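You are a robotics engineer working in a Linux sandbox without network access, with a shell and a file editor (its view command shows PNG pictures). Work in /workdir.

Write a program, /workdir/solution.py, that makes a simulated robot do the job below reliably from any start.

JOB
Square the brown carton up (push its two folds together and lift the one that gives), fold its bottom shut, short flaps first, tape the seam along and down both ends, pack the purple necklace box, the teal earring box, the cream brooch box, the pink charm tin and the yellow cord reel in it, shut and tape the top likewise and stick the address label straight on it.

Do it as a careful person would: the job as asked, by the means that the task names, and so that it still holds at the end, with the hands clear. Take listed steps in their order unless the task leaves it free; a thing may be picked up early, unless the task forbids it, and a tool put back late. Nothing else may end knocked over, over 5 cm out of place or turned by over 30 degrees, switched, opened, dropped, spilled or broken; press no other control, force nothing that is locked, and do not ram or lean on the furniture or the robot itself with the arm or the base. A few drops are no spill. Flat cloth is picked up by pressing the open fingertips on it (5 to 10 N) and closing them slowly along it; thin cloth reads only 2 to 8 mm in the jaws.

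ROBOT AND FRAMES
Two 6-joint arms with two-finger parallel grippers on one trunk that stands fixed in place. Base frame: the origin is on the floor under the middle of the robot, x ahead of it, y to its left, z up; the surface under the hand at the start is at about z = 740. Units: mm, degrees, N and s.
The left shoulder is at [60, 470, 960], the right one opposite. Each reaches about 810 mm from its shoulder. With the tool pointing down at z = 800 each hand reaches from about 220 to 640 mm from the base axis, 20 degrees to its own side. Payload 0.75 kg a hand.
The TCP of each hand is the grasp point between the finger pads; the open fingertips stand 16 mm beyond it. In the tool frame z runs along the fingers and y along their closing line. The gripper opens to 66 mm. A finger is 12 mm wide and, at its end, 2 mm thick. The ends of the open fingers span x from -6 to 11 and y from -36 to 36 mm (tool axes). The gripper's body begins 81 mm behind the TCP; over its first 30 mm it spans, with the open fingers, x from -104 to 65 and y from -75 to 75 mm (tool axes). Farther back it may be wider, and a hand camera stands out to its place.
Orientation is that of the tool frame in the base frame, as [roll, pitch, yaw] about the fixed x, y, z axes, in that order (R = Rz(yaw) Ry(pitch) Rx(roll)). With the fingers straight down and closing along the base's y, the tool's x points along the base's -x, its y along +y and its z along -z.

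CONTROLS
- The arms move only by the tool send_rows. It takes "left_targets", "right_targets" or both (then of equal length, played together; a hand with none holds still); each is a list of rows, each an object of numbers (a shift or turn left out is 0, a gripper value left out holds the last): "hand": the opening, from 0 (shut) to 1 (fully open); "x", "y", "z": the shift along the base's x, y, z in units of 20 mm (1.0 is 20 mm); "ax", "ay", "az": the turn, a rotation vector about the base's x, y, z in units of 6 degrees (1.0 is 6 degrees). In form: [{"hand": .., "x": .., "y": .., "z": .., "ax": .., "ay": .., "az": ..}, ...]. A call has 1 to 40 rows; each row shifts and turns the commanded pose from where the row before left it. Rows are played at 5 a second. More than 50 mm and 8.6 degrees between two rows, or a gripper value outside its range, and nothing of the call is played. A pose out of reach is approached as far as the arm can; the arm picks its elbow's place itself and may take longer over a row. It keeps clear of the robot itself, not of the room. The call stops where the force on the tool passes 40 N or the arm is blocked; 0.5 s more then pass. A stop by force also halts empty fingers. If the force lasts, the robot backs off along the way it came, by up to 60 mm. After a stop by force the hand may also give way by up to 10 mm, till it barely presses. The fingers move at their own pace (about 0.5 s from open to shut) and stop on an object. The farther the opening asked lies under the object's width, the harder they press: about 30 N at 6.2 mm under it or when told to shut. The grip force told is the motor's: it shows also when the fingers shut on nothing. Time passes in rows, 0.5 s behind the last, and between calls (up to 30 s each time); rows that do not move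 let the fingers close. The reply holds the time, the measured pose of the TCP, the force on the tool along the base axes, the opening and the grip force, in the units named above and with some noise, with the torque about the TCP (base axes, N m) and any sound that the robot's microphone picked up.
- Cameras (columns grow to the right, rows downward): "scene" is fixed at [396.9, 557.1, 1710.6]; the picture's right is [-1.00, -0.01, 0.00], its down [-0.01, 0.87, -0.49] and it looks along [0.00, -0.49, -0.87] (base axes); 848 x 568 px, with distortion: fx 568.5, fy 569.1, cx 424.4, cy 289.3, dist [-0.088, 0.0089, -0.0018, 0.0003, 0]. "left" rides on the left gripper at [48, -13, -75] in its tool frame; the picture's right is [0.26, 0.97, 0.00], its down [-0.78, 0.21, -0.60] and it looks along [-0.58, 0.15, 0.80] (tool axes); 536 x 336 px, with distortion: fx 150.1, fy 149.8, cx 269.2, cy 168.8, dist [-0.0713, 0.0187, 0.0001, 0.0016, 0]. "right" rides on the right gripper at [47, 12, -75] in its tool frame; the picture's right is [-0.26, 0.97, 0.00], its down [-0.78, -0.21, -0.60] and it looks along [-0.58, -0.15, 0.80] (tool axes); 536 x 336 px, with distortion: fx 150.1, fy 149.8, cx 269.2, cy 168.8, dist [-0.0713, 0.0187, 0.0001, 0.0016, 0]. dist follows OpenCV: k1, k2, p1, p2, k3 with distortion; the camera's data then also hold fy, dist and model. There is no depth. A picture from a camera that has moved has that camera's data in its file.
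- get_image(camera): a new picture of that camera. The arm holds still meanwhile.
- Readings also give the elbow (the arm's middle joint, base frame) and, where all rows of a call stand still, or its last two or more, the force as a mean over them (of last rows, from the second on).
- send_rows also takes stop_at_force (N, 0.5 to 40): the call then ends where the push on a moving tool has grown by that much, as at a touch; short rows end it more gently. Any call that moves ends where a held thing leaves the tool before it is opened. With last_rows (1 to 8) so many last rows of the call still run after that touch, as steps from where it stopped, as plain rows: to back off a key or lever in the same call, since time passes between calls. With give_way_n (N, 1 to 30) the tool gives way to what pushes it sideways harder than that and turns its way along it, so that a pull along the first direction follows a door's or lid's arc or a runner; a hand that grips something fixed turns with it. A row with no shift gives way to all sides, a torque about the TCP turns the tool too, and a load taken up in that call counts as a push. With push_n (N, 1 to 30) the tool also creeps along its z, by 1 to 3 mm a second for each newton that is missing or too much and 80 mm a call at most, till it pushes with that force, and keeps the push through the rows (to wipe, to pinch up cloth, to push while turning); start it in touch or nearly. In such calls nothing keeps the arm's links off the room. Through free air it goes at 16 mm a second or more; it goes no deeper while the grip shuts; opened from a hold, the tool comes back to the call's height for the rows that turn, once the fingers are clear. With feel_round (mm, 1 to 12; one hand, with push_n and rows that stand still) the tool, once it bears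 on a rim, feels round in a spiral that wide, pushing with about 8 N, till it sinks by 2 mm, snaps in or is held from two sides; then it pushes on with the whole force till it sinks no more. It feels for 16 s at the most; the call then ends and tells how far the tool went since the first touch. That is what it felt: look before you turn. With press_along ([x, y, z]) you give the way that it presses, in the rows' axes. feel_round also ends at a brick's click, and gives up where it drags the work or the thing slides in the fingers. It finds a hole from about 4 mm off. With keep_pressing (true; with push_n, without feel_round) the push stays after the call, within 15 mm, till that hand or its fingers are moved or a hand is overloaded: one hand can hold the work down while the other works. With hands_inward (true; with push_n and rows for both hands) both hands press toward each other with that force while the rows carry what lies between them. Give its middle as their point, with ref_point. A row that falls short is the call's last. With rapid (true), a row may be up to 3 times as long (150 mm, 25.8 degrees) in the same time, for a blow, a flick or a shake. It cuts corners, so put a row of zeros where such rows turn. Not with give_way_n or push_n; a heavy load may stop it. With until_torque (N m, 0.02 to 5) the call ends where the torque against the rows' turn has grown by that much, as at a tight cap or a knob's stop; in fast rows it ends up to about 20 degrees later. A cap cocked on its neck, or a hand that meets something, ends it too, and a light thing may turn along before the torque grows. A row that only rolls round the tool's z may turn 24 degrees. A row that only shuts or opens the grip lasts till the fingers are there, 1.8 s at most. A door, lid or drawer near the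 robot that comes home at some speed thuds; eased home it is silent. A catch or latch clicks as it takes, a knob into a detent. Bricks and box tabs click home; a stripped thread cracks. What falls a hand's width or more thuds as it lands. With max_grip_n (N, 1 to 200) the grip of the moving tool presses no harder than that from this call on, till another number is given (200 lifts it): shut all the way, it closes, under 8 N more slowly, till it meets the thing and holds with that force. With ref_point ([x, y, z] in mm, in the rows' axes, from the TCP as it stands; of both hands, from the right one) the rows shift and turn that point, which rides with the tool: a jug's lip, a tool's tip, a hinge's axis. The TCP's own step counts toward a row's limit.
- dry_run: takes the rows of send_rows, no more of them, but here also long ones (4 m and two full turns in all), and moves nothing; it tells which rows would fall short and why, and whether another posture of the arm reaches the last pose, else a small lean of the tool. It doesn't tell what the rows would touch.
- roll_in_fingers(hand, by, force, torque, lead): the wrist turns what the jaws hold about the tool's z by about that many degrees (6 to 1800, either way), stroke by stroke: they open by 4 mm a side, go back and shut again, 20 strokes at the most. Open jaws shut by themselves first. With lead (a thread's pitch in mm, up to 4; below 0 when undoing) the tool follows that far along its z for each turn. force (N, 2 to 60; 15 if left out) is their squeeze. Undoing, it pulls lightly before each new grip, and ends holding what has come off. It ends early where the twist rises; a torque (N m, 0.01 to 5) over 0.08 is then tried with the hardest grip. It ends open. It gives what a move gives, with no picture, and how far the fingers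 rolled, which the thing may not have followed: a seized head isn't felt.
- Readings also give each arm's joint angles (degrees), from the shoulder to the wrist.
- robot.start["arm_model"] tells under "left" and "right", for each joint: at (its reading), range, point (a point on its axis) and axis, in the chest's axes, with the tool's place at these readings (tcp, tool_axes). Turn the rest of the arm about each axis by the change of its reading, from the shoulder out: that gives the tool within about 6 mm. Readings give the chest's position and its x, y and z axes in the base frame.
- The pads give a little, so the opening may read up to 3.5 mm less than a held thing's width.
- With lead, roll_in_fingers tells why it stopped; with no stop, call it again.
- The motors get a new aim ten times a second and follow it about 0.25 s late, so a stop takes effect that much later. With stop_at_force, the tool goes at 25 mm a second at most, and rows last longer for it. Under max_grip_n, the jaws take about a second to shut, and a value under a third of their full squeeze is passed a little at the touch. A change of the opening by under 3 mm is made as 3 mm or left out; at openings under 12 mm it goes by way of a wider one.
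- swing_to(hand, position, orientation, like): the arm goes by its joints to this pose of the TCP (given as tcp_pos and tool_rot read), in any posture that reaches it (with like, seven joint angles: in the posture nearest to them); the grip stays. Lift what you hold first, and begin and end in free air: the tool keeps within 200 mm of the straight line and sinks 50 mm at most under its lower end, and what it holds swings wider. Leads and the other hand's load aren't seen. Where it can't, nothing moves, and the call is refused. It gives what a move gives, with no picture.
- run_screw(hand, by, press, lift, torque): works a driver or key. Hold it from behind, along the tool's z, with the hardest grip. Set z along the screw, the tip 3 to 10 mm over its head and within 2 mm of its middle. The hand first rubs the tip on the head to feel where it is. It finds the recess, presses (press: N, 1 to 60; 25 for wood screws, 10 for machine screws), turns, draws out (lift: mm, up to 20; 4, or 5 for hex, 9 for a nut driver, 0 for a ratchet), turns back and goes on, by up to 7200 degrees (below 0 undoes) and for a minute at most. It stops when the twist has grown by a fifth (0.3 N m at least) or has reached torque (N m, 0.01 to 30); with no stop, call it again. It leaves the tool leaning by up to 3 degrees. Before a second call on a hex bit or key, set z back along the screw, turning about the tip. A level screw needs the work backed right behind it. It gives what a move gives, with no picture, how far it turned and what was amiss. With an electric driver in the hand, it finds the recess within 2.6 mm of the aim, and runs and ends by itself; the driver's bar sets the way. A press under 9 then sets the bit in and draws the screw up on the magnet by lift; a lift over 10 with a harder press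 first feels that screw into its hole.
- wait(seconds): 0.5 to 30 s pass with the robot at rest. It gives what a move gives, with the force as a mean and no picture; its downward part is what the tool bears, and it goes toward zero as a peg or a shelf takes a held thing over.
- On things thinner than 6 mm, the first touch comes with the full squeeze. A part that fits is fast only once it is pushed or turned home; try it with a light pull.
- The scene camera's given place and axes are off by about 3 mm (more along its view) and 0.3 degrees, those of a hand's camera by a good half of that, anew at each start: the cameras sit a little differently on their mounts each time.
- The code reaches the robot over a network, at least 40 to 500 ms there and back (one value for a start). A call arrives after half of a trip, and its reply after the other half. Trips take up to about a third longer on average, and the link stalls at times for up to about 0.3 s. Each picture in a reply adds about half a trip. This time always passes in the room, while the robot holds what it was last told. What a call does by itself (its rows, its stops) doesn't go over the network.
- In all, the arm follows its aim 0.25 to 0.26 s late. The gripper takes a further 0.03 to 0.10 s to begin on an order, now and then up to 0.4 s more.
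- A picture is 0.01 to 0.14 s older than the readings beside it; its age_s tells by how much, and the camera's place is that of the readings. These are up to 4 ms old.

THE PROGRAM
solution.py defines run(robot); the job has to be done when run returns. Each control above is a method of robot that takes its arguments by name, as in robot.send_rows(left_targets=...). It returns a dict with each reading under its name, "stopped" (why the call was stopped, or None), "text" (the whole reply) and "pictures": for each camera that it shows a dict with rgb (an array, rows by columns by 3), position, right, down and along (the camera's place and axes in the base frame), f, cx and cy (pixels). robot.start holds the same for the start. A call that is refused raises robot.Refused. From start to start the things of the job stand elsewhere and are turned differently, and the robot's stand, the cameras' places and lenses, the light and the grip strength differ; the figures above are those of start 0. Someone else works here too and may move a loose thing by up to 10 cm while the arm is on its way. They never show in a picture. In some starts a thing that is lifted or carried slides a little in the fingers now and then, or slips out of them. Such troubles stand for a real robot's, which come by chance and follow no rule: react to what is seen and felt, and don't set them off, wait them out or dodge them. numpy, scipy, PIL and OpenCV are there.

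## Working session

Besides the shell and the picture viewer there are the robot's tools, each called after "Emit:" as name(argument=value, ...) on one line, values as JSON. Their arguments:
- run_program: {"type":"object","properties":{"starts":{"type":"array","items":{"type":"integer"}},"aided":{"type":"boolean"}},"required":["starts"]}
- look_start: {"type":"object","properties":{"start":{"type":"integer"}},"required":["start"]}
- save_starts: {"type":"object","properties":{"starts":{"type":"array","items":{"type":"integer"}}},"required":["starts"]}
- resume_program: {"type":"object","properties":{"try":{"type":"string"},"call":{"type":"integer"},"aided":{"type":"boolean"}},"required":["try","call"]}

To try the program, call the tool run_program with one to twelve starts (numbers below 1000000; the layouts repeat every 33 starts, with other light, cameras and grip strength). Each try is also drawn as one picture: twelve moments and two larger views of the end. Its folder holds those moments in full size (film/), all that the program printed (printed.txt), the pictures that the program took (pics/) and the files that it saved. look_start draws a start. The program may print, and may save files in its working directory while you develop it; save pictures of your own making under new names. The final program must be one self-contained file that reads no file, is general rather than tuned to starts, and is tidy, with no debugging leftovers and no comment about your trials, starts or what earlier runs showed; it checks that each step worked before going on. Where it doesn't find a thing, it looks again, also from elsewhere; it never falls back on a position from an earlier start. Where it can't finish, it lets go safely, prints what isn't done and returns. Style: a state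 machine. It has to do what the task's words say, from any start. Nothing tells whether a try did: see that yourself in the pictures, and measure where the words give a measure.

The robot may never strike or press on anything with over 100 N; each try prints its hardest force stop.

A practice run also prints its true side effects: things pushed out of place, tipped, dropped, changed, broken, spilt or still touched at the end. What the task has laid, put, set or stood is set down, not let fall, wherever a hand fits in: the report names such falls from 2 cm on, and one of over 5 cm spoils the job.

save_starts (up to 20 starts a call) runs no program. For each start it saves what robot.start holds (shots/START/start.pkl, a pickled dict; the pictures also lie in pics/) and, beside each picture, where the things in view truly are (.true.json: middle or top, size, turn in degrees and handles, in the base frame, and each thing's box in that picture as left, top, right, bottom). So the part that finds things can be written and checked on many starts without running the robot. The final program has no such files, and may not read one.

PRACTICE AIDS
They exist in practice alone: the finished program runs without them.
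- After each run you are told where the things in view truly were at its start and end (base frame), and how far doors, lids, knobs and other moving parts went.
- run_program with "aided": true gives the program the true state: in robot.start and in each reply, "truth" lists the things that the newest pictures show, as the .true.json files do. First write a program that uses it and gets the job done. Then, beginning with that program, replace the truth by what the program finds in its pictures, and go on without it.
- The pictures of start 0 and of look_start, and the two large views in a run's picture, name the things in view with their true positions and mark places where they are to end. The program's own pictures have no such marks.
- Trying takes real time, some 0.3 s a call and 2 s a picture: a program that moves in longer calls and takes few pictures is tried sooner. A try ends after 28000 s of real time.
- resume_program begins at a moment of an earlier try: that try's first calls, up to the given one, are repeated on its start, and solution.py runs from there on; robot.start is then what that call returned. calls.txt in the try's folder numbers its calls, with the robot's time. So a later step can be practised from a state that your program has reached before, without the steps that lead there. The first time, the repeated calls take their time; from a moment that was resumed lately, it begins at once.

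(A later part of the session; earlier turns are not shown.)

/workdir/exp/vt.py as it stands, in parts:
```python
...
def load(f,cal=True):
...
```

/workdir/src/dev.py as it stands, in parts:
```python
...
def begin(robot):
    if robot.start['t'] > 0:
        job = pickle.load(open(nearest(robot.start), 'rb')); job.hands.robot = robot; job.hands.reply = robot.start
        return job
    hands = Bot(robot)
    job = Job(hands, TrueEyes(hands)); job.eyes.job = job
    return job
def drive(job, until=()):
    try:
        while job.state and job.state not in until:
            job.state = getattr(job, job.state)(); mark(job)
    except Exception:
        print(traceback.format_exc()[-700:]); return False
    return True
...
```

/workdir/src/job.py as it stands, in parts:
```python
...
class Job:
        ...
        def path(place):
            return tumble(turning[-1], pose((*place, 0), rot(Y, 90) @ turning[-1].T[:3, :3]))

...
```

```bash
cd /workdir/src; sed -n 1,350p job.py
```

```text
from sight import *

# ---------------------------------------------------------------- the job

PARK = {side: watching(side, (370, 0, 830), 380) for side in SIDE}
GAZES = (((330, 260, 1000), 50, -60, -120), ((240, 260, 1000), 30, 0, 60), ((300, 380, 1040), 38, 0, 0), ((420, 400, 950), 0, 0, 180),
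         ((500, 280, 920), 45, -60, -120), ((300, 90, 1040), 32, 0, 0), ((510, 110, 910), 30, -90, 60), ((250, -30, 910), 50, 0, 0),
         ((250, 110, 910), 30, 90, 60), ((300, 60, 1000), 10, 0, 150))
WORK, SEAM = vec(368, -40), -33.0
PACKING = vec(360, 20)
FLOOR = TABLE + 8
SLOTS = dict(zip(GOODS, ((28, 0, 0), (-29, 32, 0), (-29, -32, 0), (0, 28, 32), (0, -28, 30))))       # along, across, up
OPENING = ((15, 14, 23), (25, 9, 23), (35, 5, 24), (45, 2, 26), (60, 0, 30), (80, 0, 35), (100, 0, 40))   # corner, squeeze, lean
LANDING = ((112, None, 42, 42), (124, None, 45, 45), (136, None, 48, 48), (124, 36, 48, 48), (114, 28, 45, 46),
           (106, 20, 41, 44), (100, 12, 37, 42), (96, 6, 35, 42), (92, 2.5, 35, 42))                   # corner, roll, leans
GUN_GRIP = place((-4, 0, 16), (-38, -17, -26), aim(leaning(-X, 40), x=X))
RIM = LENGTH / 2 + CARD + ROLLER_RADIUS          # from the carton's middle to the roller's on an end wall
FAR_SLANT, NEAR_SLANT = 205.0, 124.0
DABS = (47, 9, -9, -28, -47)
TAPE_TRIES = ((0, 0), (0, 4), (14, 2), (-14, 2))         # how far off the seam, and how much harder


class Job:
    """The state machine: each state does one step, checks it and names the next."""

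    def __init__(self, hands, eyes):
        self.hands, self.eyes, self.room, self.arm = hands, eyes, hands.room, hands.arm
        self.things = self.room.things
        self.state = "survey"
        self.homes = {}

    @property
    def carton(self):
        return self.things["carton"]

    def expect(self, T=None, corner=None, **flaps):
        """Notes what has become of the carton."""
        self.things["carton"] = carton = self.carton.copy(T, corner)
        carton.flaps.update({(upper(carton), wall): angle for wall, angle in flaps.items()})

    def goals(self, *sides):
        return {side: self.arm[side].goal for side in sides or SIDE}

    def rate(self, ways, but=(), opening=None):
        return self.room.rate(ways, but, opening)

    def watch(self, *sides):
        """The hands that are free stand back and look at the carton."""
        target = self.carton.T[:3, 3] * [1, 1, 0] + Z * min(self.carton.T[2, 3] + 30, 860)
        self.hands.travel(**{side: watching(side, target) for side in sides or SIDE}, jaws={side: 0 for side in sides or SIDE})
        return self.eyes.carton()

    def sight(self, side, name, hover):
        """Looks at a thing from close by, again if it is not where it was."""
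        thing = self.things[name]
        for _ in range(3):
            before = thing.T
            self.hands.travel(**{side: hover(thing)}, jaws={side: OPEN})
            self.eyes.thing(name, side)
            if gap(before, thing.T)[0] < 20:
                break
        return thing

    def overlook(self, side, thing):
        """A pose from which a hand sees a thing from close by."""
        p = thing.T[:3, 3]
        ways = [(rot(Z, turn) @ level(shoulder(side) - p), lean) for lean in (10, 25, 40) for turn in (0, 90 * SIDE[side], -90 * SIDE[side])]
        poses = [place(Z * 150, p, aim(leaning(way, lean), x=-way * sign)) for way, lean in ways for sign in (1, -1)]
        return best(poses, lambda T: self.rate({side: [T]}, (), OPEN), 15)[0]

    def survey(self):
        """Both hands look at the table from many poses, to learn where they truly are and where the things lie."""
        views = []
        self.things["unknown"] = Thing("unknown", np.eye(4), [block((235, 700), (-700, 540), (TABLE, 835))])
        for k in range(len(GAZES)):
            self.hands.travel(left=gaze("left", *GAZES[k]), right=gaze("right", *GAZES[k - len(GAZES) // 2]), jaws={side: 0 for side in SIDE})
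            views += self.eyes.look(*SIDE, *["scene"] * (k in (2, 7)))
        del self.things["unknown"]
        self.eyes.survey(views)
        self.homes = {name: thing.T for name, thing in self.things.items()}
        return "make_room"

    # ------------------------------------------------------------ squaring up

    def room_at_folds(self, carton):
        """How much room the hands have to get under the folds of the flat carton."""
        low = {side: TABLE + 2 for side in SIDE}
        ways = together([lifted(hooks(carton, (23, 23), 24, low), 60), hooks(carton, (23, 23), 24, low)])
        return self.rate(ways, ("table", "carton"), OPEN)

    def make_room(self):
        """Slides the flat carton to where both folds can be got at."""
        carton = self.carton
        if self.room_at_folds(carton) >= 5:
            return "square"
        middle, yaw = carton.T[:3, 3], heading(carton.T[:3, 0])
        places = [shifted(turn_about(middle, Z, turn - yaw) @ carton.T, vec(x, y, middle[2]) - middle)
                  for x in range(380, 520, 20) for y in range(-110, 50, 10) for turn in range(60, 121, 10)]
        places.sort(key=lambda T: np.dot(gap(carton.T, T), (1, 3)))

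        def rate(T):
            moved = carton.copy(T)
            space = self.room.space(moved.boxes(), ("carton",))
            return space - 100 if space < 8 else self.room_at_folds(moved)

        goal, _ = best(places, rate, 9)
        self.slide(goal, middle * [1, 1, 0] + Z * (TABLE + 10), level(carton.T[:3, 0]) * 110, 40)
        return "square"

    def slide(self, goal, middle, apart, above):
        """Both hands press on the carton, to either side of its middle, and slide it over the table."""
        hands = self.hands
        moves = [blend(self.carton.T, goal, s) @ inv(self.carton.T) for s in np.linspace(0, 1, 6)]

        def ways(choice):
            out = {}
            for side, (lean, roll) in zip(SIDE, choice):
                way = apart * SIDE[side]
                T = fingertips(middle + way, aim(leaning(way, lean), x=-way) @ rot(Z, roll))
                out[side] = [shifted(T, Z * above)] + [M @ T for M in moves]
            return out

        stances = [(lean, roll) for lean in (7, 15, 23) for roll in (0, 90, -90)]
        left, right = ([stance for stance in stances if self.rate({side: ways((stance, stance))[side]}, ("carton", "table"), 20) > 6] or stances[-3:]
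                       for side in SIDE)
        choice, room = best([(a, b) for a in left for b in right], lambda choice: self.rate(ways(choice), ("carton", "table"), 20), 8)
        self.note(choice, room)
        poses = ways(choice)
        hands.travel(**ends(poses, 0), jaws={side: 20 for side in SIDE})
        hands.move(**ends(poses, 1), step=8, rest=0)
        hands.move(push={side: -Z * 14 for side in SIDE}, least=3)
        hands.move(**{side: way[2:] for side, way in poses.items()}, step=8, turn=3)
        hands.move(**lifted(self.goals(), above), push={side: 0 * Z for side in SIDE}, step=12)
        self.expect(goal)
        self.watch()

    def square(self):
        """Pushes the two folds together, lifts them as they give, bends the tube past square and lays it down."""
        hands, flat = self.hands, self.carton
        along = level(flat.T[:3, 0])
        inward = {side: -along * SIDE[side] for side in SIDE}

        def edges():
            return {side: apply(self.arm[side].at, EDGE) for side in SIDE}

        def squeeze(force):
            return {side: inward[side] * force for side in SIDE}

        start = hooks(flat, (23, 23), 24, {side: TABLE for side in SIDE})
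        hands.travel(**lifted(start, 50), jaws={side: OPEN for side in SIDE})
        hands.free(**lifted(start, 18), step=12)
        hands.touch(**lifted(start, 8), way=-Z, most=20)
        table = {side: p[2] for side, p in edges().items()}
        heights = {"left": table["left"] + 1.5, "right": table["right"] + 4.5}
        hands.move(**hooks(flat, (23, 23), 24, heights), step=4)
        for _ in range(4):
            hands.move(**{side: shifted(self.arm[side].goal, Z * 0.6 * (heights[side] - p[2]) + inward[side] * 3)
                          for side, p in edges().items()}, step=3, rest=2)
        hands.move(push=squeeze(12), least=4)
        toward = -level(flat.T[:3, 2])
        for force in (16, 20, 24):
            hands.move(left=shifted(self.arm["left"].goal, toward * 3), right=shifted(self.arm["right"].goal, toward * 3 + Z * 5),
                       push=squeeze(force), least=4)
        self.note("pinched", table, edges())
        floor = np.mean(list(table.values())) - 1.5
        middle = sum(edges().values()) / 2

        def raised(corner, lift=0.0):
            tube = lying(Z * (floor + lift), along, corner, even_roll(corner))
            return tube.copy(shifted(tube.T, (middle - tube.T[:3, 3]) * [1, 1, 0]))

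        for corner, force, lean in OPENING:
            hands.move(**hooks(raised(corner), (lean, lean), -5), push=squeeze(force), step=6, turn=3, rest=0)
            self.note(corner, edges())

        def landing(crease):
            tubes = [lying(vec(*crease, floor + 4 * (corner > 120)), Y, corner, roll or even_roll(corner)) for corner, roll, *_ in LANDING]
            return tubes, [hooks(tube, step[2:], -5) for tube, step in zip(tubes, LANDING)]

        def rate(crease):
            tubes, poses = landing(crease)
            away = {side: shifted(T, Y * SIDE[side] * 20) for side, T in poses[-1].items()}
            return min(self.room.space(tubes[-1].boxes(), ("carton",)) - 10, self.rate(together(poses[2::3] + [away]), ("table", "carton"), OPEN))

        crease, _ = best([(x, y) for y in range(-140, -250, -15) for x in (470, 490, 450)], rate, 10)
        tubes, poses = landing(crease)
        here, there = raised(100, 8), lying(vec(*crease, floor + 8), Y, 100, even_roll(100))
        carry = [hooks(here.copy(blend(here.T, there.T, s)), (40, 40), -5) for s in np.linspace(0, 1, 6)]
        hands.move(**together(carry + poses[:3]), step=6, turn=3, rest=15)
        hands.move(**together(poses[3:]), step=6, turn=3)
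        hands.move(left=shifted(self.arm["left"].goal, Y * 20), step=4)
        hands.move(left=shifted(self.arm["left"].goal, Z * 80), right=shifted(self.arm["right"].goal, -Y * 45), step=6)
        self.things["carton"] = lying(vec(*crease, TABLE + CARD), Y, 82, 0)
        self.watch()
        return "stand_up"

    def upend(self, end, among, goals, staggers):
        """Takes the lying carton by two flaps at the end that faces the robot, and stands it with that end up."""
        hands, carton = self.hands, self.carton
        walls = {side: carton.facing(Y * SIDE[side], among) for side in SIDE}
        up = max((sign * axis for axis in np.eye(3)[:2] for sign in (1, -1)), key=lambda axis: carton.T[2, :3] @ axis)

        def grips(carton, pitch, stagger, depth=18):
            way = carton.T[:3, :3] @ up
            flaps = {side: carton.flap(end, wall, 0) for side, wall in walls.items()}
            return {side: pose(apply(F, Z * (FLAP - depth)) + way * stagger * SIDE[side], aim(-F[:3, 2] * cosd(pitch) - way * sind(pitch), x=-way))
                    for side, F in flaps.items()}

        def plan(goal, pitch, stagger):
            path = tumble(carton.copy(corner=90), goal)
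            grip, R = grips(carton, pitch, stagger), aim(-Z, x=-goal[:3, :3] @ up)
            leave = [{side: pose(T[:3, 3], R) for side, T in grips(path[-1], 0, stagger, depth).items()} for depth in (10, -30)]
            return [{side: backed(T, 45) for side, T in grip.items()}, grip], [grips(step, pitch, stagger) for step in path], leave

        def rate(choice):
            space = self.room.space(carton.copy(choice[0]).boxes(), ("carton",))
            return space - 100 if space < 10 else self.rate(together(sum(plan(*choice), [])), ("carton",), 40)

        choice, room = best([(goal, pitch, stagger) for goal in goals for pitch in (30, 36, 22) for stagger in staggers], rate, 10)
        self.note(choice[0][:3, 3], choice[1:], room)
        (near, grip), way, leave = plan(*choice)
        hands.travel(**near, jaws={side: 40 for side in SIDE})
        hands.free(**grip, step=10)
        hands.grip(left=0, right=0)
        hands.move(**together(way[:-1]), step=12, turn=4, rest=0)
        hands.move(**way[-1], step=4)
        hands.grip(left=30, right=30)
        self.expect(choice[0], 90)
        hands.move(**together(leave), step=10, turn=5)
        self.watch()

    def stand_up(self):
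        self.upend(BOTTOM, SHORT, [standing((350, -15), 90, BOTTOM)], [0])
        return "fold_short"

    # ------------------------------------------------------------ folding

    def fold(self, choices, most, force, hold):
        """Each hand pushes one of two facing flaps in: level till both lean, so that neither shoves the carton, then down."""
        hands, carton = self.hands, self.carton
        end = upper(carton)

        def at(choice, angle, out=0.0, up=0.0):
            poses = {}
            for side, (wall, leans, aside, x) in choice.items():
                outward = carton.wall(wall)[:3, 1]
                R = aim(rot(outward, aside) @ leaning(outward, np.interp(angle, *leans)), x=x)
                radius = np.interp(angle, (0, 25, 45, 90, 165), (44, 46, 57, 48, 40))
                T = on_flap(carton, wall, angle, radius, R) if angle >= 0 else shifted(on_flap(carton, wall, angle, FLAP, R), -Z * (FLAP - radius))
                poses[side] = shifted(T, outward * out + Z * up)
            return poses

        def sweep(choice, start, stop):
            return together([at(choice, angle) for angle in np.linspace(start, stop, 2 + round(abs(stop - start)) // 12)])

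        first = min(0, *(carton.flaps[end, wall] for wall, *_ in choices[0].values()))
        choice, room = best(choices, lambda choice: self.rate(together([at(choice, first, 28, 55), at(choice, first, 20)] + [
            at(choice, angle) for angle in np.linspace(first, most, 6)]), ("carton",) + GOODS, 0), 8)
        self.note([c[2] for c in choice.values()], room)
        walls = {side: wall for side, (wall, *_) in choice.items()}
        inward = {side: -carton.wall(wall)[:3, 1] for side, wall in walls.items()}
        hands.travel(**at(choice, first, 28, 55), jaws={side: 0 for side in SIDE})
        hands.free(**at(choice, first, 20), step=12)
        hands.move(**at(choice, first), step=8, rest=0)
        hands.move(**sweep(choice, first, 45), step=6, push={side: way * force for side, way in inward.items()})
        strayed = sum(arm.at[:3, 3] - arm.goal[:3, 3] for arm in self.arm.values()) @ inward["left"] / 2
        self.note("strayed", strayed, {s: a.at[:3, 3] - a.goal[:3, 3] for s, a in self.arm.items()}); self.eyes.carton(keep=False)
        carton = carton.copy(shifted(carton.T, inward["left"] * strayed))
        hands.move(**sweep(choice, 45, most), step=8, push={side: -carton.flap(end, wall, most)[:3, 1] * force for side, wall in walls.items()}, rest=hold)
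        self.eyes.carton(keep=False)
        hands.move(**sweep(choice, most, most * 0.3), step=12, push={side: 0 * Z for side in SIDE}, rest=0)
        hands.move(**{side: shifted(T, Z * 50 - inward[side] * 35) for side, T in self.goals().items()})

    def fold_short(self):
        """Bends both short flaps far in, so that they come to rest shut."""
        carton = self.carton
        walls = {side: carton.facing(vec(-0.5, 1, 0) * SIDE[side], SHORT) for side in SIDE}
        crease = np.cross(Z, carton.wall(walls["left"])[:3, 1])
        crease *= np.sign(crease @ -X)
        leans = (90, 140, 175), (15, 0, -6)
        self.fold([{"left": (walls["left"], leans, left, crease * a), "right": (walls["right"], leans, right, crease * b)}
                   for left, right in ((0, 0), (0, 15), (0, -15), (0, 25), (0, -25)) for a in (1, -1) for b in (1, -1)], 165, 3, 30)
        self.expect(**{wall: 90.0 for wall in SHORT})
        self.watch()
        return "turn" if upper(carton) == BOTTOM else "fold_long"

    def turn(self):
        """Turns the standing carton by its near long flap till the seam points away from the robot."""
        hands, carton = self.hands, self.carton
        wall = carton.facing(-X, LONG)
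        F = carton.flap(BOTTOM, wall)
        goal = turn_about(carton.T[:3, 3], Z, wrap(SEAM - 90 - heading(carton.wall(wall)[:3, 1]))) @ carton.T
        goal[:2, 3] = WORK

        def way(lean):
            grip = pose(apply(F, Z * (FLAP - 15)), aim(leaning(np.cross(Z, F[:3, 1]), lean), x=-np.cross(Z, F[:3, 1])))
            poses = [blend(shifted(carton.T, Z), shifted(goal, Z), s) @ inv(carton.T) @ grip for s in np.linspace(0, 1, 10)]
            return [shifted(grip, Z * 50), grip] + poses + [shifted(poses[-1], Z * 45)]

        lean, _ = best((0, -10, -20, 10), lambda lean: self.rate({"right": way(lean)}, ("carton",), 40), 10)
        poses = way(lean)
        hands.travel(left=PARK["left"], right=poses[0], jaws={"right": 40})
        hands.free(right=poses[1], step=10)
        hands.grip(right=0)
        hands.move(right=poses[2:-1], step=10, turn=4)
        hands.grip(right=40)
        hands.move(right=poses[-1])
        self.expect(goal)
        self.watch()
        return "fold_long"

    def fold_long(self):
        """Folds both long flaps down on the short ones; they spring half open again."""
        carton = self.carton
        walls = {side: carton.facing(Y * SIDE[side], LONG) for side in SIDE}
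        toward = -seam_frame(carton)[:3, 0]
        leans = (0, 90), (20, 35)
        self.fold([{"left": (walls["left"], leans, left, toward), "right": (walls["right"], leans, right, toward)}
                   for left in (0, -10, -18, 10) for right in (0, 12, -12)],
                  96, 4.5 if upper(carton) == BOTTOM else 6, 15)
        self.expect(**{wall: 45.0 for wall in LONG})
        self.watch()
        return "line_up"

    def line_up(self):
        """Slides the shut carton to where the gun can reach both its ends."""
        carton, seam = self.carton, seam_frame(self.carton)
        goal = pose((*WORK, seam[2, 3]), rot(Z, SEAM))
        off, askew = gap(seam, goal)
        if off < 15 and askew < 3:
            return "fetch_gun"
        self.slide(goal @ inv(seam) @ carton.T, seam[:3, 3], seam[:3, 1] * 52, 60)
        return "line_up"

    # ------------------------------------------------------------ taping

    def fetch_gun(self):
        hands, arm = self.hands, self.arm["right"]
        gun = self.sight("right", "gun", lambda gun: shifted(gun.T @ GUN_GRIP, Z * 130))
        grip = gun.T @ GUN_GRIP
        hands.travel(right=shifted(grip, Z * 70), jaws={"right": OPEN})
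        hands.free(right=shifted(grip, Z * 12), step=12, within=4)
        hands.touch(-Z, 21, right=shifted(grip, Z * 6))
        hands.move(right=shifted(arm.at, Z * 1.5), step=4)
        hands.grip(right=0)
        arm.load, arm.hold = gun, inv(arm.at) @ gun.T
        hands.move(right=shifted(arm.goal, Z * 40), step=8, rest=0)
        arm.weight = 4.0
        hands.move(right=shifted(arm.goal, Z * 120), step=12)
        self.eyes.held("right")
```

```bash
cd /workdir/src; sed -n 351,700p job.py; cat mock.py; cat ../exp/lay.py
```

```text
        return "hold_flaps"

    def press(self, T, above):
        """The left hand comes down on the carton and stays there, pressing."""
        self.hands.travel(left=shifted(T, Z * above), jaws={"left": OPEN})
        self.hands.move(left=T, step=8, rest=0)
        self.hands.move(push={"left": -Z * 20}, least=3)

    def let_up(self):
        self.hands.move(left=shifted(self.arm["left"].goal, Z * 25), push={"left": 0 * Z}, step=10)

    def hold_flaps(self):
        poses = [seam_frame(self.carton) @ fingertips((-60, 0, 0), aim(leaning(-X, lean), x=X)) for lean in (25, 30, 35)]
        self.press(best(poses, lambda T: self.rate({"left": [shifted(T, Z * 85), T]}, ("carton",), OPEN), 4)[0], 85)
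        self.expect(**{wall: 90.0 for wall in LONG})
        self.eyes.carton()
        self.aside = 0.0
        return "tape_far_end"

    def roll(self, *way, along=0.0, down=0.0, step=4, **options):
        """Takes the gun's roller through places by the seam, pressing so; tells how often tape was heard to come off."""
        hands, seam = self.hands, seam_frame(self.carton) @ pose(Y * self.aside)
        before = hands.heard["rip"]
        hands.move(right=[gun_pose(seam, *place) @ inv(self.arm["right"].hold) for place in way] or None,
                   push={"right": seam[:3, 0] * along - Z * down}, step=step, turn=3, **options)
        self.note("roll", way[-1:], along, down, "rips", hands.heard["rip"] - before, "T", self.arm["right"].torque @ seam[:3, 1])
        return hands.heard["rip"] - before

    def tape_far_end(self):
        """Sticks the tape's end on the far wall and brings it up over the edge."""
        self.hands.travel(right=gun_pose(seam_frame(self.carton), RIM + 30, 40, 190) @ inv(self.arm["right"].hold), step=25)
        self.eyes.held("right")
        for self.aside, more in TAPE_TRIES:
            force = 17 + more
            self.roll((RIM + 25, 0, FAR_SLANT), (RIM + 25, -38, FAR_SLANT), step=12, rest=0)
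            heard = self.roll((RIM, -38, FAR_SLANT), along=-force, least=6)
            self.eyes.held("right", ("scene",), keep=False)
            if heard + self.roll((RIM, -10, FAR_SLANT), along=-force, step=3):
                break
        else:
            raise Trouble("the tape does not stick to the far wall")
        self.roll((RIM, 2, FAR_SLANT), along=-force)
        self.eyes.held("right", ("scene",), keep=False)
        self.roll((RIM - 10, 10, FAR_SLANT), least=4)
        self.eyes.held("right")
        self.roll((RIM + 2, 10, 192), (RIM - 6, 19, 188), (LENGTH / 2, 20, 183), (LENGTH / 2 - 6, 16, 175), rest=0)
        return "tape_seam"

    def lay(self, start, end):
        """Rolls along a stretch of the seam, again if need be, till the tape is heard to stick all the way."""
        slant = lambda along: np.interp(along, (-100, 100), (150, 172))
        wanted, heard, middle = round((start - end) / 20) - 1, 0, self.aside
        for aside in (0, 12, -12):
            self.aside = middle + aside
            self.roll((start, 16, slant(start)), step=12, rest=0)
            heard += self.roll((start, ROLLER_RADIUS, slant(start)), down=10, least=2)
            heard += self.roll((end, ROLLER_RADIUS, slant(end)), down=10, step=3.4)
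            if heard >= wanted:
                return
            self.roll((end, 20, slant(end)))
        raise Trouble("the tape does not stick along the seam")

    def tape_seam(self):
        """Tapes the far half of the seam, moves the holding hand aside and tapes the near half."""
        self.lay(LENGTH / 2 - 6, 22)
        self.let_up()
        self.press(seam_frame(self.carton) @ fingertips((0, 56, 0), aim(leaning(Y, 35), x=-Y)), 25)
        self.eyes.held("right")
        self.lay(22, 10 - LENGTH / 2)
        return "tape_near_end"

    def tape_near_end(self):
        """Rolls the tape down the near wall and draws the gun away till the tape parts."""
        self.roll((10 - LENGTH / 2, 15, 138), least=2)
        self.eyes.held("right")
        self.roll((6 - RIM, 16, 132), (-RIM - 4, 8, NEAR_SLANT), rest=0)
        middle = self.aside
        for aside, more in TAPE_TRIES:
            self.aside, force = middle + aside, 13 + more
            self.roll((-RIM - 5, -6, NEAR_SLANT), rest=0)
            heard = self.roll((-RIM, -6, NEAR_SLANT), along=force, least=5)
            self.eyes.held("right", ("scene",), keep=False)
            if heard + self.roll((-RIM, -46, NEAR_SLANT), along=force, step=3):
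                break
            self.roll((-RIM - 8, -46, NEAR_SLANT))
        else:
            raise Trouble("the tape does not stick to the near wall")
        self.eyes.held("right", ("scene",), keep=False)
        self.roll((-RIM - 25, -25, 132), step=6, rest=0)
        self.roll((-RIM - 30, 20, 142), (-RIM - 10, 60, 155), step=12)
        self.let_up()
        return "return_gun"

    def return_gun(self):
        hands, arm = self.hands, self.arm["right"]
        home = self.homes["gun"]
        hands.travel(left=PARK["left"], right=shifted(home @ GUN_GRIP, Z * 80), step=25)
        self.eyes.held("right")
        down = home @ GUN_GRIP
        hands.free(right=shifted(down, Z * 30), step=12, within=4)
        arm.weight = 2.0
        hands.touch(-Z, 24, right=shifted(down, Z * 9))
        hands.move(right=shifted(arm.at, Z * 1.5), step=4)
        arm.load.T, arm.load, arm.weight = home, None, 0.0
        hands.grip(right=OPEN)
        hands.move(right=shifted(arm.goal, Z * 130))
        self.eyes.thing("gun", "right")
        return "flip" if upper(self.carton) == BOTTOM else "fetch_label"

    # ------------------------------------------------------------ packing

    def flip(self):
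        """Clasps the carton between both hands, turns it straight and lays it on its far end, with its open top toward the robot."""
        hands = self.hands
        carton = self.watch()
        askew = heading(seam_frame(carton)[:3, 0])
        turning = [carton.copy(turn_about(carton.T[:3, 3], Z, -askew * s) @ carton.T) for s in np.linspace(0, 1, 5)]
        grips = [clasp(step, tilt) for step, tilt in zip(turning, (30, 24, 16, 8, 4))]

        def path(place):
            return tumble(turning[-1], pose((*place, 0), rot(Y, 90) @ turning[-1].T[:3, :3]))

        def rate(place):
            poses = carried(grips[-1], turning[-1], path(place))
            return min(self.room.space(path(place)[-1].boxes(), ("carton",)), self.rate(together(poses + [withdrawn(poses[-1], 20)]), ("carton",), 40))

        place, room = best([(x, y) for y in (0, -20, -40, 20) for x in (465, 445)], rate, 8)
        self.note(place, room, self.rate(together([withdrawn(grips[0], 25)] + grips), ("carton",), 40))
        poses = carried(grips[-1], turning[-1], path(place))
        hands.travel(**withdrawn(grips[0], 28), jaws={side: 40 for side in SIDE})
        hands.free(**withdrawn(grips[0], 9), step=10)
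        hands.move(**grips[0], step=4, rest=0)
        hands.move(push=squeezing(grips[0], 7), least=3, rest=0)
        hands.move(**together(grips[1:]), push=squeezing(grips[-1], 13), step=10, turn=4)
        hands.move(**together(poses[:-1]), step=10, turn=4, rest=0)
        hands.move(**poses[-1], step=4)
        self.expect(path(place)[-1].T)
        hands.move(**withdrawn(poses[-1], 20), push=squeezing(poses[-1], 0), step=4)
        self.watch()
        return "stand_upright"

    def stand_upright(self):
        turn = 180 * (self.carton.T[2, 0] < 0)
        self.upend(TOP, LONG, [standing(PACKING - (0, y), SEAM + turn, TOP) for y in range(0, 90, 15)], [55, -55])
        return "spread"

    def spread(self):
        """Bends both long flaps far outward, so that they stay open wide enough for the hand."""
        hands, carton = self.hands, self.carton
        walls = {side: carton.facing(Y * SIDE[side], LONG) for side in SIDE}
        outward = {side: carton.wall(wall)[:3, 1] for side, wall in walls.items()}

        def at(out, up, lean=25):
            return {side: fingertips(apply(carton.flap(TOP, wall, 0), (0, out, up)), aim(leaning(outward[side], lean), x=-seam_frame(carton)[:3, 0]))
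                    for side, wall in walls.items()}

        def arc(start, end):
            return [at(55 * sind(a) - 3 * cosd(a), 55 * cosd(a) + 3 * sind(a), np.interp(a, (45, 100), (22, 10))) for a in np.linspace(start, end, 6)]

        hands.travel(**at(-26, 110), jaws={side: 0 for side in SIDE})
        hands.free(**at(-26, 60), step=12)
        hands.move(**together([at(0, 54), at(37, 41)]), step=6, push={side: way * 4 for side, way in outward.items()}, rest=0)
        self.hands.show('45'); self.eyes.carton(keep=False)
        hands.move(**together(arc(45, 118)), step=8, push={side: -Z * 4 for side in SIDE}, rest=35)
        self.hands.show('118'); self.eyes.carton(keep=False)
        hands.move(**together(arc(118, 55)), step=12, push={side: 0 * Z for side in SIDE}, rest=0)
        hands.move(**lifted(self.goals(), 70))
        self.expect(**{wall: -66.0 for wall in LONG})
        self.watch()
        self.packed = []
        return "pack"

    def pick(self, thing, grip):
        """The left hand takes one of the goods and lifts it."""
        hands, arm = self.hands, self.arm["left"]
        hands.travel(left=shifted(grip, Z * 55), jaws={"left": OPEN})
        hands.free(left=shifted(grip, Z * 22), step=12)
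        hands.move(left=grip, step=6)
        hands.grip(left=0, max_grip_n=14, rest=6)
        arm.opening = arm.jaws
        arm.load, arm.hold = thing, inv(arm.at) @ thing.T
        hands.move(left=shifted(grip, Z * 55), step=12)
        self.hands.show('picked', 'l')

    def put(self, way, opening):
        """The left hand takes what it holds down along some poses, lets go and comes back."""
        hands, arm = self.hands, self.arm["left"]
        hands.travel(left=way[0], step=35)
        hands.free(left=way[1], step=12)
        hands.move(left=way[2:], step=7)
        self.hands.show('down', 'l')
        arm.load.T, arm.load = arm.at @ arm.hold, None
        hands.grip(left=opening, max_grip_n=200)
        hands.move(left=way[::-1], step=12)

    def pack(self):
        """Sets the next of the goods down in the carton, clear of where the short flaps will swing."""
        name = GOODS[len(self.packed)]
        thing = self.sight("left", name, lambda thing: self.overlook("left", thing))
        half, seam = thing.parts[0].half, seam_frame(self.carton)
        along, across, up = SLOTS[name]
        tip = FLOOR + up + 2 * half[2] - 8 - seam[2, 3]

        def grip(yaw, tilt):
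            return thing.T @ fingertips(Z * (half[2] - 10), rot(Z, yaw) @ aim(-Z, x=X) @ rot(Y, tilt))

        def way(tilt, sign):
            R = aim(-Z, x=Y * sign) @ rot(Y, tilt)
            return [seam @ fingertips((along * share, across, max(tip, z)), R) for share, z in ((0.4, 55), (0.4, 15), (0.4, -15), (1, -40), (1, -99))]

        yaws = range(0, 360, 30) if thing.parts[0].drum else (0, 180)
        taking = {(yaw, tilt): self.room_to_take(thing, grip(yaw, tilt)) for yaw in yaws for tilt in (0, 10, -10)}
        if max(taking.values()) < 3:
            return self.bring_near(thing)
        putting = {(tilt, sign): self.rate({"left": way(tilt, sign)}, GOODS + ("bottom flap", "table"), 2 * half[1] + 8) + 3
                   for tilt in (0, 10, -10) for sign in (1, -1)}
        (yaw, tilt, sign), room = best([(yaw, tilt, sign) for tilt, sign in putting for yaw in yaws],
                                       lambda choice: min(taking[choice[:2]], putting[choice[1:]]), 8)
        self.note(name, yaw, tilt, sign, room)
        self.pick(thing, grip(yaw, tilt))
        self.put(way(tilt, sign), 2 * half[1] + 8)
        self.packed.append(name)
        self.eyes.thing(name, "left"); self.note(name, (inv(seam) @ thing.T)[:3, 3], heading((inv(seam) @ thing.T)[:3, 0]))
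        self.eyes.carton()
        if len(self.packed) < len(GOODS):
            return "pack"
        self.watch()
        return "fold_short"

    def room_to_take(self, thing, grip):
        return self.rate({"left": [shifted(grip, Z * 55), grip]}, (thing.name, "board", "table"), OPEN)

    def ground(self, box):
        """The height of what a box would stand on there; None if it would lie over the board's rim."""
        board = self.things["board"].boxes()[0]
        inside = (np.abs(apply(inv(board.T), box.frame())[:, :2]) < board.half[:2] - 5).all(1)
        return TABLE + 2 * board.half[2] if inside.all() else None if inside.any() else TABLE

    def bring_near(self, thing):
        """Takes one of the goods that lies too far off with the hand leaning back, and sets it down within reach."""
        box, middle = thing.parts[0], thing.T[:3, 3]
        back = level(shoulder("left") - middle)
        turns = range(0, 360, 30) if box.drum else range(0, 360, 90 if 2 * box.half[0] < 58 else 180)
        grips = []
        for lean, turn, along in itertools.product((15, 20, 25, 30, 35), turns, (0, 25, -25) if box.half[0] > 50 else (0,)):
            R = aim(leaning(back, lean), x=rot(Z, turn) @ thing.T[:3, 0])
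            if abs(R[2, 1]) < sind(23):
                grips.append(fingertips(apply(thing.T, (along, 0, box.half[2] - 11 - 10 * abs(R[2, 1]))), R))
        grip, room = best(sorted(grips, key=lambda T: abs(T[2, 1])), lambda T: self.room_to_take(thing, T), 4)
        if room < -4:
            raise Trouble(f"the {thing.name} lies out of reach")

        def spot(x, y):
            T = pose((x, y, 0), thing.T[:3, :3])
            ground = self.ground(box.moved(T))
            return ground and shifted(T, Z * (ground + box.half[2]))

        def rate(T):
            moved = T @ inv(thing.T)
            return min(self.room.space([box.moved(T)], (thing.name, "board")) - 15, self.room_to_take(thing, moved @ grip),
                       max(self.room_to_take(thing, T @ fingertips(Z * (box.half[2] - 10), aim(-Z, x=X * sign))) for sign in (1, -1)))

        spots = [T for x in range(320, 560, 30) for y in range(200, 480, 30) if (T := spot(x, y)) is not None]
        goal, space = best(sorted(spots, key=lambda T: gap(T, thing.T)[0]), rate, 15)
        down = shifted(goal @ inv(thing.T) @ grip, Z)
        self.note("bring near", thing.name, grip[2, :3], room, goal[:3, 3], space)
        self.pick(thing, grip)
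        self.put([shifted(down, Z * 55), shifted(down, Z * 22), down], OPEN)
        return "pack"

    # ------------------------------------------------------------ labelling

    def fetch_label(self):
        """Pinches the end of the label that stands out from the feeder, and peels it off."""
        hands = self.hands
        label = self.sight("right", "label", lambda label: self.overlook("right", label))

        def way(choice):
            grip = label.T @ pinch(*choice)
            return [backed(grip, 45), grip, shifted(grip, label.T[:3, :3] @ vec(-8, 0, 20)), shifted(grip, Z * 90)]

        choices = [(pitch, slant, sign) for pitch in (45, 55, 62, 70) for slant in (-25, -35, -15, -45, 0, -55, 25, 45) for sign in (-1, 1)]
        self.pinched, room = best(choices, lambda choice: self.rate({"right": way(choice)}, ("label",), 46), 6)
        self.note(self.pinched, room)
        near, grip, *away = way(self.pinched)
        hands.travel(right=near, jaws={"right": 46})
        hands.free(right=backed(grip, 25), step=10)
        hands.move(right=grip, step=6)
        self.eyes.label()
        hands.grip(right=0, rest=6)
        self.eyes.label()
        hands.move(right=away, step=6)
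        self.eyes.label()
        return "lay_label"

    def lay_label(self):
        """Lets the label's hanging end touch the carton and lays the rest out from there."""
        hands, seam = self.hands, seam_frame(self.carton)
        _, slant, sign = self.pinched

        def way(place):
            return [place @ shifted(pinch(40, slant, sign), vec(99 - 99 * cosd(a), 0, 99 * sind(a) + 3)) for a in (70, 55, 45, 35, 25, 15, 5)]

        places = [seam @ pose(Y * 26 * side, rot(Z, turn)) for turn in (180, 0) for side in (1, -1)]
        self.place, room = best(places, lambda place: self.rate({"right": way(place)}, ("label",), 0), 4)
        self.note(inv(seam) @ self.place, room)
        poses = way(self.place)
        hands.travel(right=shifted(poses[0], Z * 20), step=25, but=("label",))
        for T in poses:
            hands.free(right=T, step=6)
            self.eyes.label(self.place)
        return "stick_label"

    def stick_label(self):
        """The left hand pins the label while the right one lets go, and then smooths it down from end to end."""
        hands, place = self.hands, self.place

        def on(along, choice, up=0.0):
            toward, lean, sign = choice
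            return place @ fingertips((along, 0, up), aim(leaning(rot(Z, toward) @ X, lean), x=X * sign))

        choice, room = best([(toward, lean, sign) for toward in (0, 180) for lean in (22, 15) for sign in (1, -1)],
                            lambda choice: self.rate({"left": [on(25, choice, 50), on(52, choice), on(-52, choice)]}, ("carton", "label"), 36), 6)
        self.note(choice, room)
        hands.travel(left=on(25, choice, 40), jaws={"left": 36}, but=("label",))
        hands.free(left=on(25, choice, 12), step=10)
        hands.move(left=on(25, choice), step=4, rest=0)
        hands.move(push={"left": -Z * 10}, least=4)
        self.eyes.label(place)
        hands.move(right=shifted(self.arm["right"].goal, Z * 5), jaws={"right": 16}, rest=4)
        self.eyes.label(place)
        hands.move(right=[shifted(self.arm["right"].goal, place[:3, :3] @ d) for d in (vec(-20, 0, 0), vec(-45, 0, 8), vec(-60, 0, 50))], step=4)
        self.eyes.label(place)
        hands.travel(right=PARK["right"], but=("label",))
        for along in DABS:
            hands.move(left=shifted(self.arm["left"].goal, Z * 12), push={"left": 0 * Z}, step=6, rest=0)
            hands.move(left=[on(along, choice, 12), on(along, choice)], step=10, rest=0)
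            hands.move(push={"left": -Z * 12}, least=3)
        hands.move(left=shifted(self.arm["left"].goal, Z * 50), push={"left": 0 * Z}, step=10)
        self.eyes.label(place, ('scene', 'left'))
        self.watch()
        return "finish"
"""A kinematic stand-in for the robot, to check reach and clearance offline."""
from dev import *
class MockHands(Mover):
    n = 0; rows = 0
    def __init__(s, start):
        s.robot = None; s.reply = dict(start, text=''); s.arm = {side: Arm(side, start) for side in SIDE}; s.room = Room(s.arm); s.worst = {}; s.heard = collections.Counter()
    def play(s, joints, jaws, lag=1.0, **o):
        for side, v in jaws.items(): s.arm[side].opening = v
        s.n += 1; s.rows += len(next(iter(joints.values()))) + 3
        for side, run in joints.items():
            a = s.arm[side]; Q = np.array([q for q, p in run])
            s.keep('ease ' + side[0], s.room.ease(side, Q))
            s.keep('jump ' + side[0], 40 - np.abs(np.diff(np.vstack([a.aimed, Q]), axis=0)).max())
            names = {}
            for b in s.room.boxes(('carton', 'table')): names.setdefault(b.name, []).append(b)
            s.keep('self ' + side[0], s.room.clearance(side, Q, []).min())
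            for n, bs in names.items(): s.keep(n + ' ' + side[0], s.room.clearance(side, Q, bs, most=20).min() if s.room.clearance(side, Q, [], most=20).min() >= 20 else 99)
            o = other(side); Qo = [q for q, p in joints[o]] if o in joints else [s.arm[o].aimed] * len(Q)
            s.keep('arms', min(s.room.clearance(side, Q[i], body(s.arm[o], Qo[i]))[0] for i in range(0, len(Q), 2)))
        for side, run in joints.items():
            a = s.arm[side]; a.aimed = run[-1][0].copy(); a.q = a.aimed.copy(); a.raw = forward(side, a.q)[0]; a.push = run[-1][1]
            a.jaws = a.opening; a.lost = False
        s.heard.update(rip=3, snap=1)
    def touch(s, way, most, left=None, right=None, **o): return s.move(left=left, right=right) or True
    def keep(s, k, v): s.worst[k] = min(s.worst.get(k, 99), v)
    def show(s, *a, **k): pass
class MockEyes:
    def __init__(s, hands, truth): s.hands = hands; s.things = hands.room.things; s.truth = truth
    def look(s, *a): return []
    def label(s, *a): pass
    def survey(s, views): s.things.update(true_things(s.truth)); s.things['carton'] = carton_true(s.truth)
    def carton(s, *a, **k): return s.things['carton']
    def thing(s, name, side): return s.things[name]
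    def held(s, *a, **k): pass
def layout(n):
    out = {}
    f = f'/workdir/layouts/{n}.json'
    if os.path.exists(f): return json.load(open(f))
    for cam in ('scene', 'left', 'right'):
        for t in json.load(open(f'/workdir/shots/{n}/pics/000_{cam}.true.json'))['things']: out[t['name']] = t
    out.setdefault('red tape gun', dict(centre=[440, -305, 769], yaw=0))
    if 'grey project board' not in out:
        t=out['purple necklace box']; out['grey project board']=dict(centre=list(vec(*t['centre'][:2],745)+rot(Z,t['yaw'])@vec(5.3,-105.3,0)),yaw=t['yaw']+3)
    return out
def mock(n, until=('finish',), verbose=True, limit=8):
    hands = MockHands(pickle.load(open(f'/workdir/shots/{n}/start.pkl', 'rb'))); job = Job(hands, MockEyes(hands, layout(n))); job.note = lambda *a: None
    while job.state and job.state not in until:
        hands.worst = {}; st = job.state; t = time.time(); r0 = hands.rows
        try: job.state = getattr(job, st)()
        except Trouble as e: print(n, st, 'TROUBLE', e); break
        bad = {k: round(v) for k, v in hands.worst.items() if v < (limit if k[:4] != 'ease' else 2) and not (st == 'pack' and k[:-2] in GOODS and v > -11) and k[:-2] not in dict(fetch_gun=['gun'], fetch_label=['label', 'feeder']).get(st, ())}
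        if verbose or bad: print(n, st, bad, '%.1fs cpu, %.0f s' % (time.time() - t, (hands.rows - r0) / 5) if verbose else '')
    return job
if __name__ == '__main__':
    for n in eval(sys.argv[1]): mock(n, sys.argv[2].split(',') if len(sys.argv) > 2 else ('finish',), len(sys.argv) > 3)
import json,glob,os
need=['brown carton','red tape gun','address label','grey project board','purple necklace box','teal earring box','cream brooch box','pink charm tin','yellow cord reel','carton leaflet']
for n in range(33):
    out={}
    for m in range(n,400,33):
        for f in glob.glob(f'/workdir/shots/{m}/pics/*.true.json'):
            for t in json.load(open(f))['things']:
                if t['name'] in out and max(abs(a-b) for a,b in zip(t['centre'],out[t['name']]['centre']))>3: print('differs',n,m,t['name'],t['centre'],out[t['name']]['centre'])
                out.setdefault(t['name'],t)
    for f in glob.glob(f'/workdir/runs/*_start{n}/layout.json'):
        for k,t in json.load(open(f)).items(): out.setdefault(k,t)
    miss=[k.split()[-1] for k in need if k not in out]
    if miss: print(n,*miss,end=' | ')
    json.dump(out,open(f'/workdir/layouts/{n}.json','w'))
```

```bash
cd /workdir; sed -i "s/                if t\['name'\] in out and max/                if 'centre' in t and t['name'] in out and max/" exp/lay.py; python3 exp/lay.py; echo; python3 - <<'E'
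import json
for n in range(33):
    d=json.load(open(f'/workdir/layouts/{n}.json'))
    t=d.get('carton leaflet'); c=d.get('brown carton'); g=d.get('red tape gun')
    print(n, t and (t['centre'],t['yaw'],t.get('tilt'),t['size']), c and (c['centre'],c['yaw']), g and (g['centre'],g['yaw']))
print(set(k for n in range(33) for k in json.load(open(f'/workdir/layouts/{n}.json')) if 'brown' not in k))
E
```

```text
0 leaflet | 1 gun leaflet | 2 gun leaflet | 3 gun leaflet | 4 gun leaflet | 5 leaflet | 6 gun leaflet | 7 leaflet | 8 gun leaflet | 9 gun leaflet | 10 gun leaflet | 11 gun leaflet | 12 gun leaflet | 13 gun leaflet | 14 gun leaflet | 15 gun leaflet | 16 gun leaflet | 17 gun leaflet | 18 gun leaflet | 19 gun leaflet | 20 board leaflet | 21 leaflet | 22 gun leaflet | 23 leaflet | 24 gun leaflet | 25 gun board leaflet | 26 carton gun leaflet | 27 gun leaflet | 28 gun leaflet | 29 leaflet | 30 board leaflet | 31 gun leaflet | 32 gun leaflet | 
0 None ([484.0, 89.0, 742.0], -87.0) ([450.0, -293.0, 769.0], -3.0)
1 None ([412.0, 28.0, 742.0], -78.0) None
2 None ([468.0, 55.0, 742.0], -91.0) None
3 None ([419.0, 63.0, 742.0], -73.0) None
4 None ([480.0, -10.0, 742.0], -90.0) None
5 None ([493.0, 100.0, 742.0], -93.0) ([463.0, -300.0, 769.0], 10.0)
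6 None ([457.0, 46.0, 742.0], -125.0) None
7 None ([456.0, 14.0, 742.0], -82.0) ([425.0, -317.0, 769.0], -1.0)
8 None ([439.0, 102.0, 742.0], -79.0) None
9 None ([417.0, 33.0, 742.0], -69.0) None
10 None ([380.0, 63.0, 742.0], -89.0) None
11 None ([421.0, 55.0, 742.0], -86.0) None
12 None ([436.0, 58.0, 742.0], -71.0) None
13 None ([424.0, 11.0, 742.0], -93.0) None
14 None ([425.0, 90.0, 742.0], -94.0) None
15 None ([389.0, 63.0, 742.0], -83.0) None
16 None ([462.0, 27.0, 742.0], -91.0) None
17 None ([430.0, 40.0, 742.0], -90.0) None
18 None ([372.0, 98.0, 742.0], -93.0) None
19 None ([390.0, 26.0, 742.0], -84.0) None
20 None ([403.0, 39.0, 742.0], -89.0) ([435.0, -284.0, 769.0], 2.0)
21 None ([430.0, 40.0, 742.0], -90.0) ([461.0, -309.0, 769.0], 0.0)
22 None ([409.0, 80.0, 742.0], -109.0) None
23 None ([430.0, 40.0, 742.0], -90.0) ([461.0, -309.0, 769.0], 0.0)
24 None ([407.0, -24.0, 742.0], -58.0) None
25 None ([447.0, 36.0, 742.0], -93.0) None
26 None None None
27 None ([437.0, -24.0, 742.0], -77.0) None
28 None ([480.0, 40.0, 742.0], -90.0) None
29 None ([430.0, 40.0, 742.0], -90.0) ([457.0, -287.0, 769.0], 2.0)
30 None ([440.0, 64.0, 742.0], -113.0) ([486.0, -236.0, 769.0], 1.0)
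31 None ([420.0, 101.0, 742.0], -107.0) None
32 None ([380.0, 70.0, 742.0], -68.0) None
{'label feeder', 'yellow cord reel', 'red tape gun', 'purple necklace box', 'address label', 'grey project board', 'cream brooch box', 'pink charm tin', 'teal earring box'}
```

```bash
cd /workdir; cat > solution.py <<'E'
import sys; sys.path[:0]=['/workdir/src','/workdir/exp']
from dev import *
def run(robot):
    j=begin(robot); drive(j,('finish',))
    print('end')
E
cat exp/vt.py; cat src/vision0.py | head -70
```

```text
import sys,glob; sys.path[:0]=['/workdir/src','/workdir/exp']
from dev import *
from sight import *
import __main__
def load(f,cal=True):
    d=pickle.load(open(f,'rb')); cam={'s':'scene','l':'left','r':'right'}[os.path.basename(f)[4]]
    if 'rgb' not in d['pic']: d['pic']['rgb']=cv2.imread(f[:-4]+'.png')[...,::-1]
    e=d.get('error',np.zeros(6)); c=os.path.dirname(f)+'/cal.pkl'
    if cal and os.path.exists(c):
        o,E=pickle.load(open(c,'rb')); e=E[cam]
        for h in SIDE: d['arm'][h].offsets=o[h]
    v=View(cam,d['pic'],d['arm'],e); v.name=os.path.basename(f)[:-4]; v.d=d; v.truth={t['name']:t for t in d['truth'] or []}
    return v
def views(run,pat='0*',cal=True): return [load(f,cal) for f in sorted(glob.glob(f'/workdir/runs/{run}/{pat}.pkl'))]
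def sheet(ims,cols=4,scale=1,name='m'):
    ims=[cv2.resize(np.clip(i,0,255).astype(np.uint8),None,fx=scale,fy=scale,interpolation=cv2.INTER_CUBIC if scale>=1 else cv2.INTER_AREA) for i in ims]
    h=max(i.shape[0] for i in ims); w=max(i.shape[1] for i in ims); W=np.zeros((-(-len(ims)//cols)*h,cols*w,3),np.uint8)
    for k,i in enumerate(ims): W[k//cols*h:k//cols*h+i.shape[0],k%cols*w:k%cols*w+i.shape[1]]=i if i.ndim==3 else i[...,None]
    cv2.imwrite(f'/workdir/v/{name}.png',W[...,::-1])
def masked(v):
    im=v.rgb.copy(); im[v.free==0]=im[v.free==0]*0.8+[0,50,0]; return im
from geom import *

FINGER = np.array([[x, y, z] for z, xs, ys in ((16, (-4, 9), (0, 2)), (-36, (-27, 23), (3, 24)), (-75, (-27, 23), (5, 26)))
                   for x in xs for y in ys], float)


def finger_points(opening):
    return [(FINGER + [0, opening / 2, 0]) * [1, s, 1] for s in (1, -1)]


class View:
    """One picture with its lens, its place and the pixels that the robot hides."""

    def __init__(self, picture):
        self.rgb = np.ascontiguousarray(picture["rgb"], np.uint8)
        self.f = vec(picture["f"], picture.get("fy", picture["f"]))
        self.c = vec(picture["cx"], picture["cy"])
        self.dist = np.array(picture.get("dist", np.zeros(5)), float)
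        u, _, vt = np.linalg.svd(np.column_stack([picture["right"], picture["down"], picture["along"]]))
        self.T = pose(picture["position"], u @ vt)
        self.h, self.w = self.rgb.shape[:2]
        self.free = np.ones((self.h, self.w), np.uint8)
        self.lab = cv2.GaussianBlur(cv2.cvtColor(self.rgb.astype(np.float32) / 255, cv2.COLOR_RGB2Lab), (0, 0), 0.6)

    def project(self, P, T=None):
        Q = apply(inv(self.T if T is None else T), P)
        z = np.maximum(Q[..., 2], 1.0)
        x, y = Q[..., 0] / z, Q[..., 1] / z
        k1, k2, p1, p2, k3 = self.dist
        r = np.minimum(x * x + y * y, 5.0)
        g = 1 + r * (k1 + r * (k2 + r * k3))
        return np.stack([x * g + 2 * p1 * x * y + p2 * (r + 2 * x * x), y * g + p1 * (r + 2 * y * y) + 2 * p2 * x * y], -1) * self.f + self.c

    def rays(self, uv, T=None):
        K = np.array([[self.f[0], 0, self.c[0]], [0, self.f[1], self.c[1]], [0, 0, 1]])
        n = cv2.undistortPointsIter(np.asarray(uv, float).reshape(-1, 1, 2), K, self.dist, None, None, (3, 40, 1e-8))
        return np.column_stack([n.reshape(-1, 2), np.ones(len(n))]) @ (self.T if T is None else T)[:3, :3].T

    def on_level(self, uv, z):
        d = self.rays(uv)
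        return self.T[:3, 3] + d * ((z - self.T[2, 3]) / d[:, 2])[:, None]

    def sees(self, uv, margin=3):
        u, v = np.round(np.clip(uv, -1e4, 1e4)).astype(int).T
        ok = (u >= margin) & (v >= margin) & (u < self.w - margin) & (v < self.h - margin)
        ok[ok] = self.free[v[ok], u[ok]] > 0
        return ok

    def sample(self, uv, image=None):
        uv = np.asarray(uv, np.float32)
        flat = uv.reshape(-1, uv.shape[-2], 2)
        out = cv2.remap(self.lab if image is None else image, flat[..., 0], flat[..., 1], cv2.INTER_LINEAR, borderMode=cv2.BORDER_REPLICATE)
        return out.reshape(uv.shape[:-1] + out.shape[2:])

    def profiles(self, uv, normal, reach, step=0.5):
        """Colour gradient across each edge point, from -reach to reach pixels."""
        s = np.arange(-reach - 1, reach + 1 + step / 2, step)
        along = normal[:, ::-1] * [1, -1]
        line = uv[:, None] + normal[:, None] * s[None, :, None]
        colour = sum(self.sample(line + along[:, None] * k) for k in (-2, -1, 0, 1, 2)) / 5
        k = int(round(1 / step))
        return s[k:-k], (colour[:, 2 * k:] - colour[:, :-2 * k]) / 2
```

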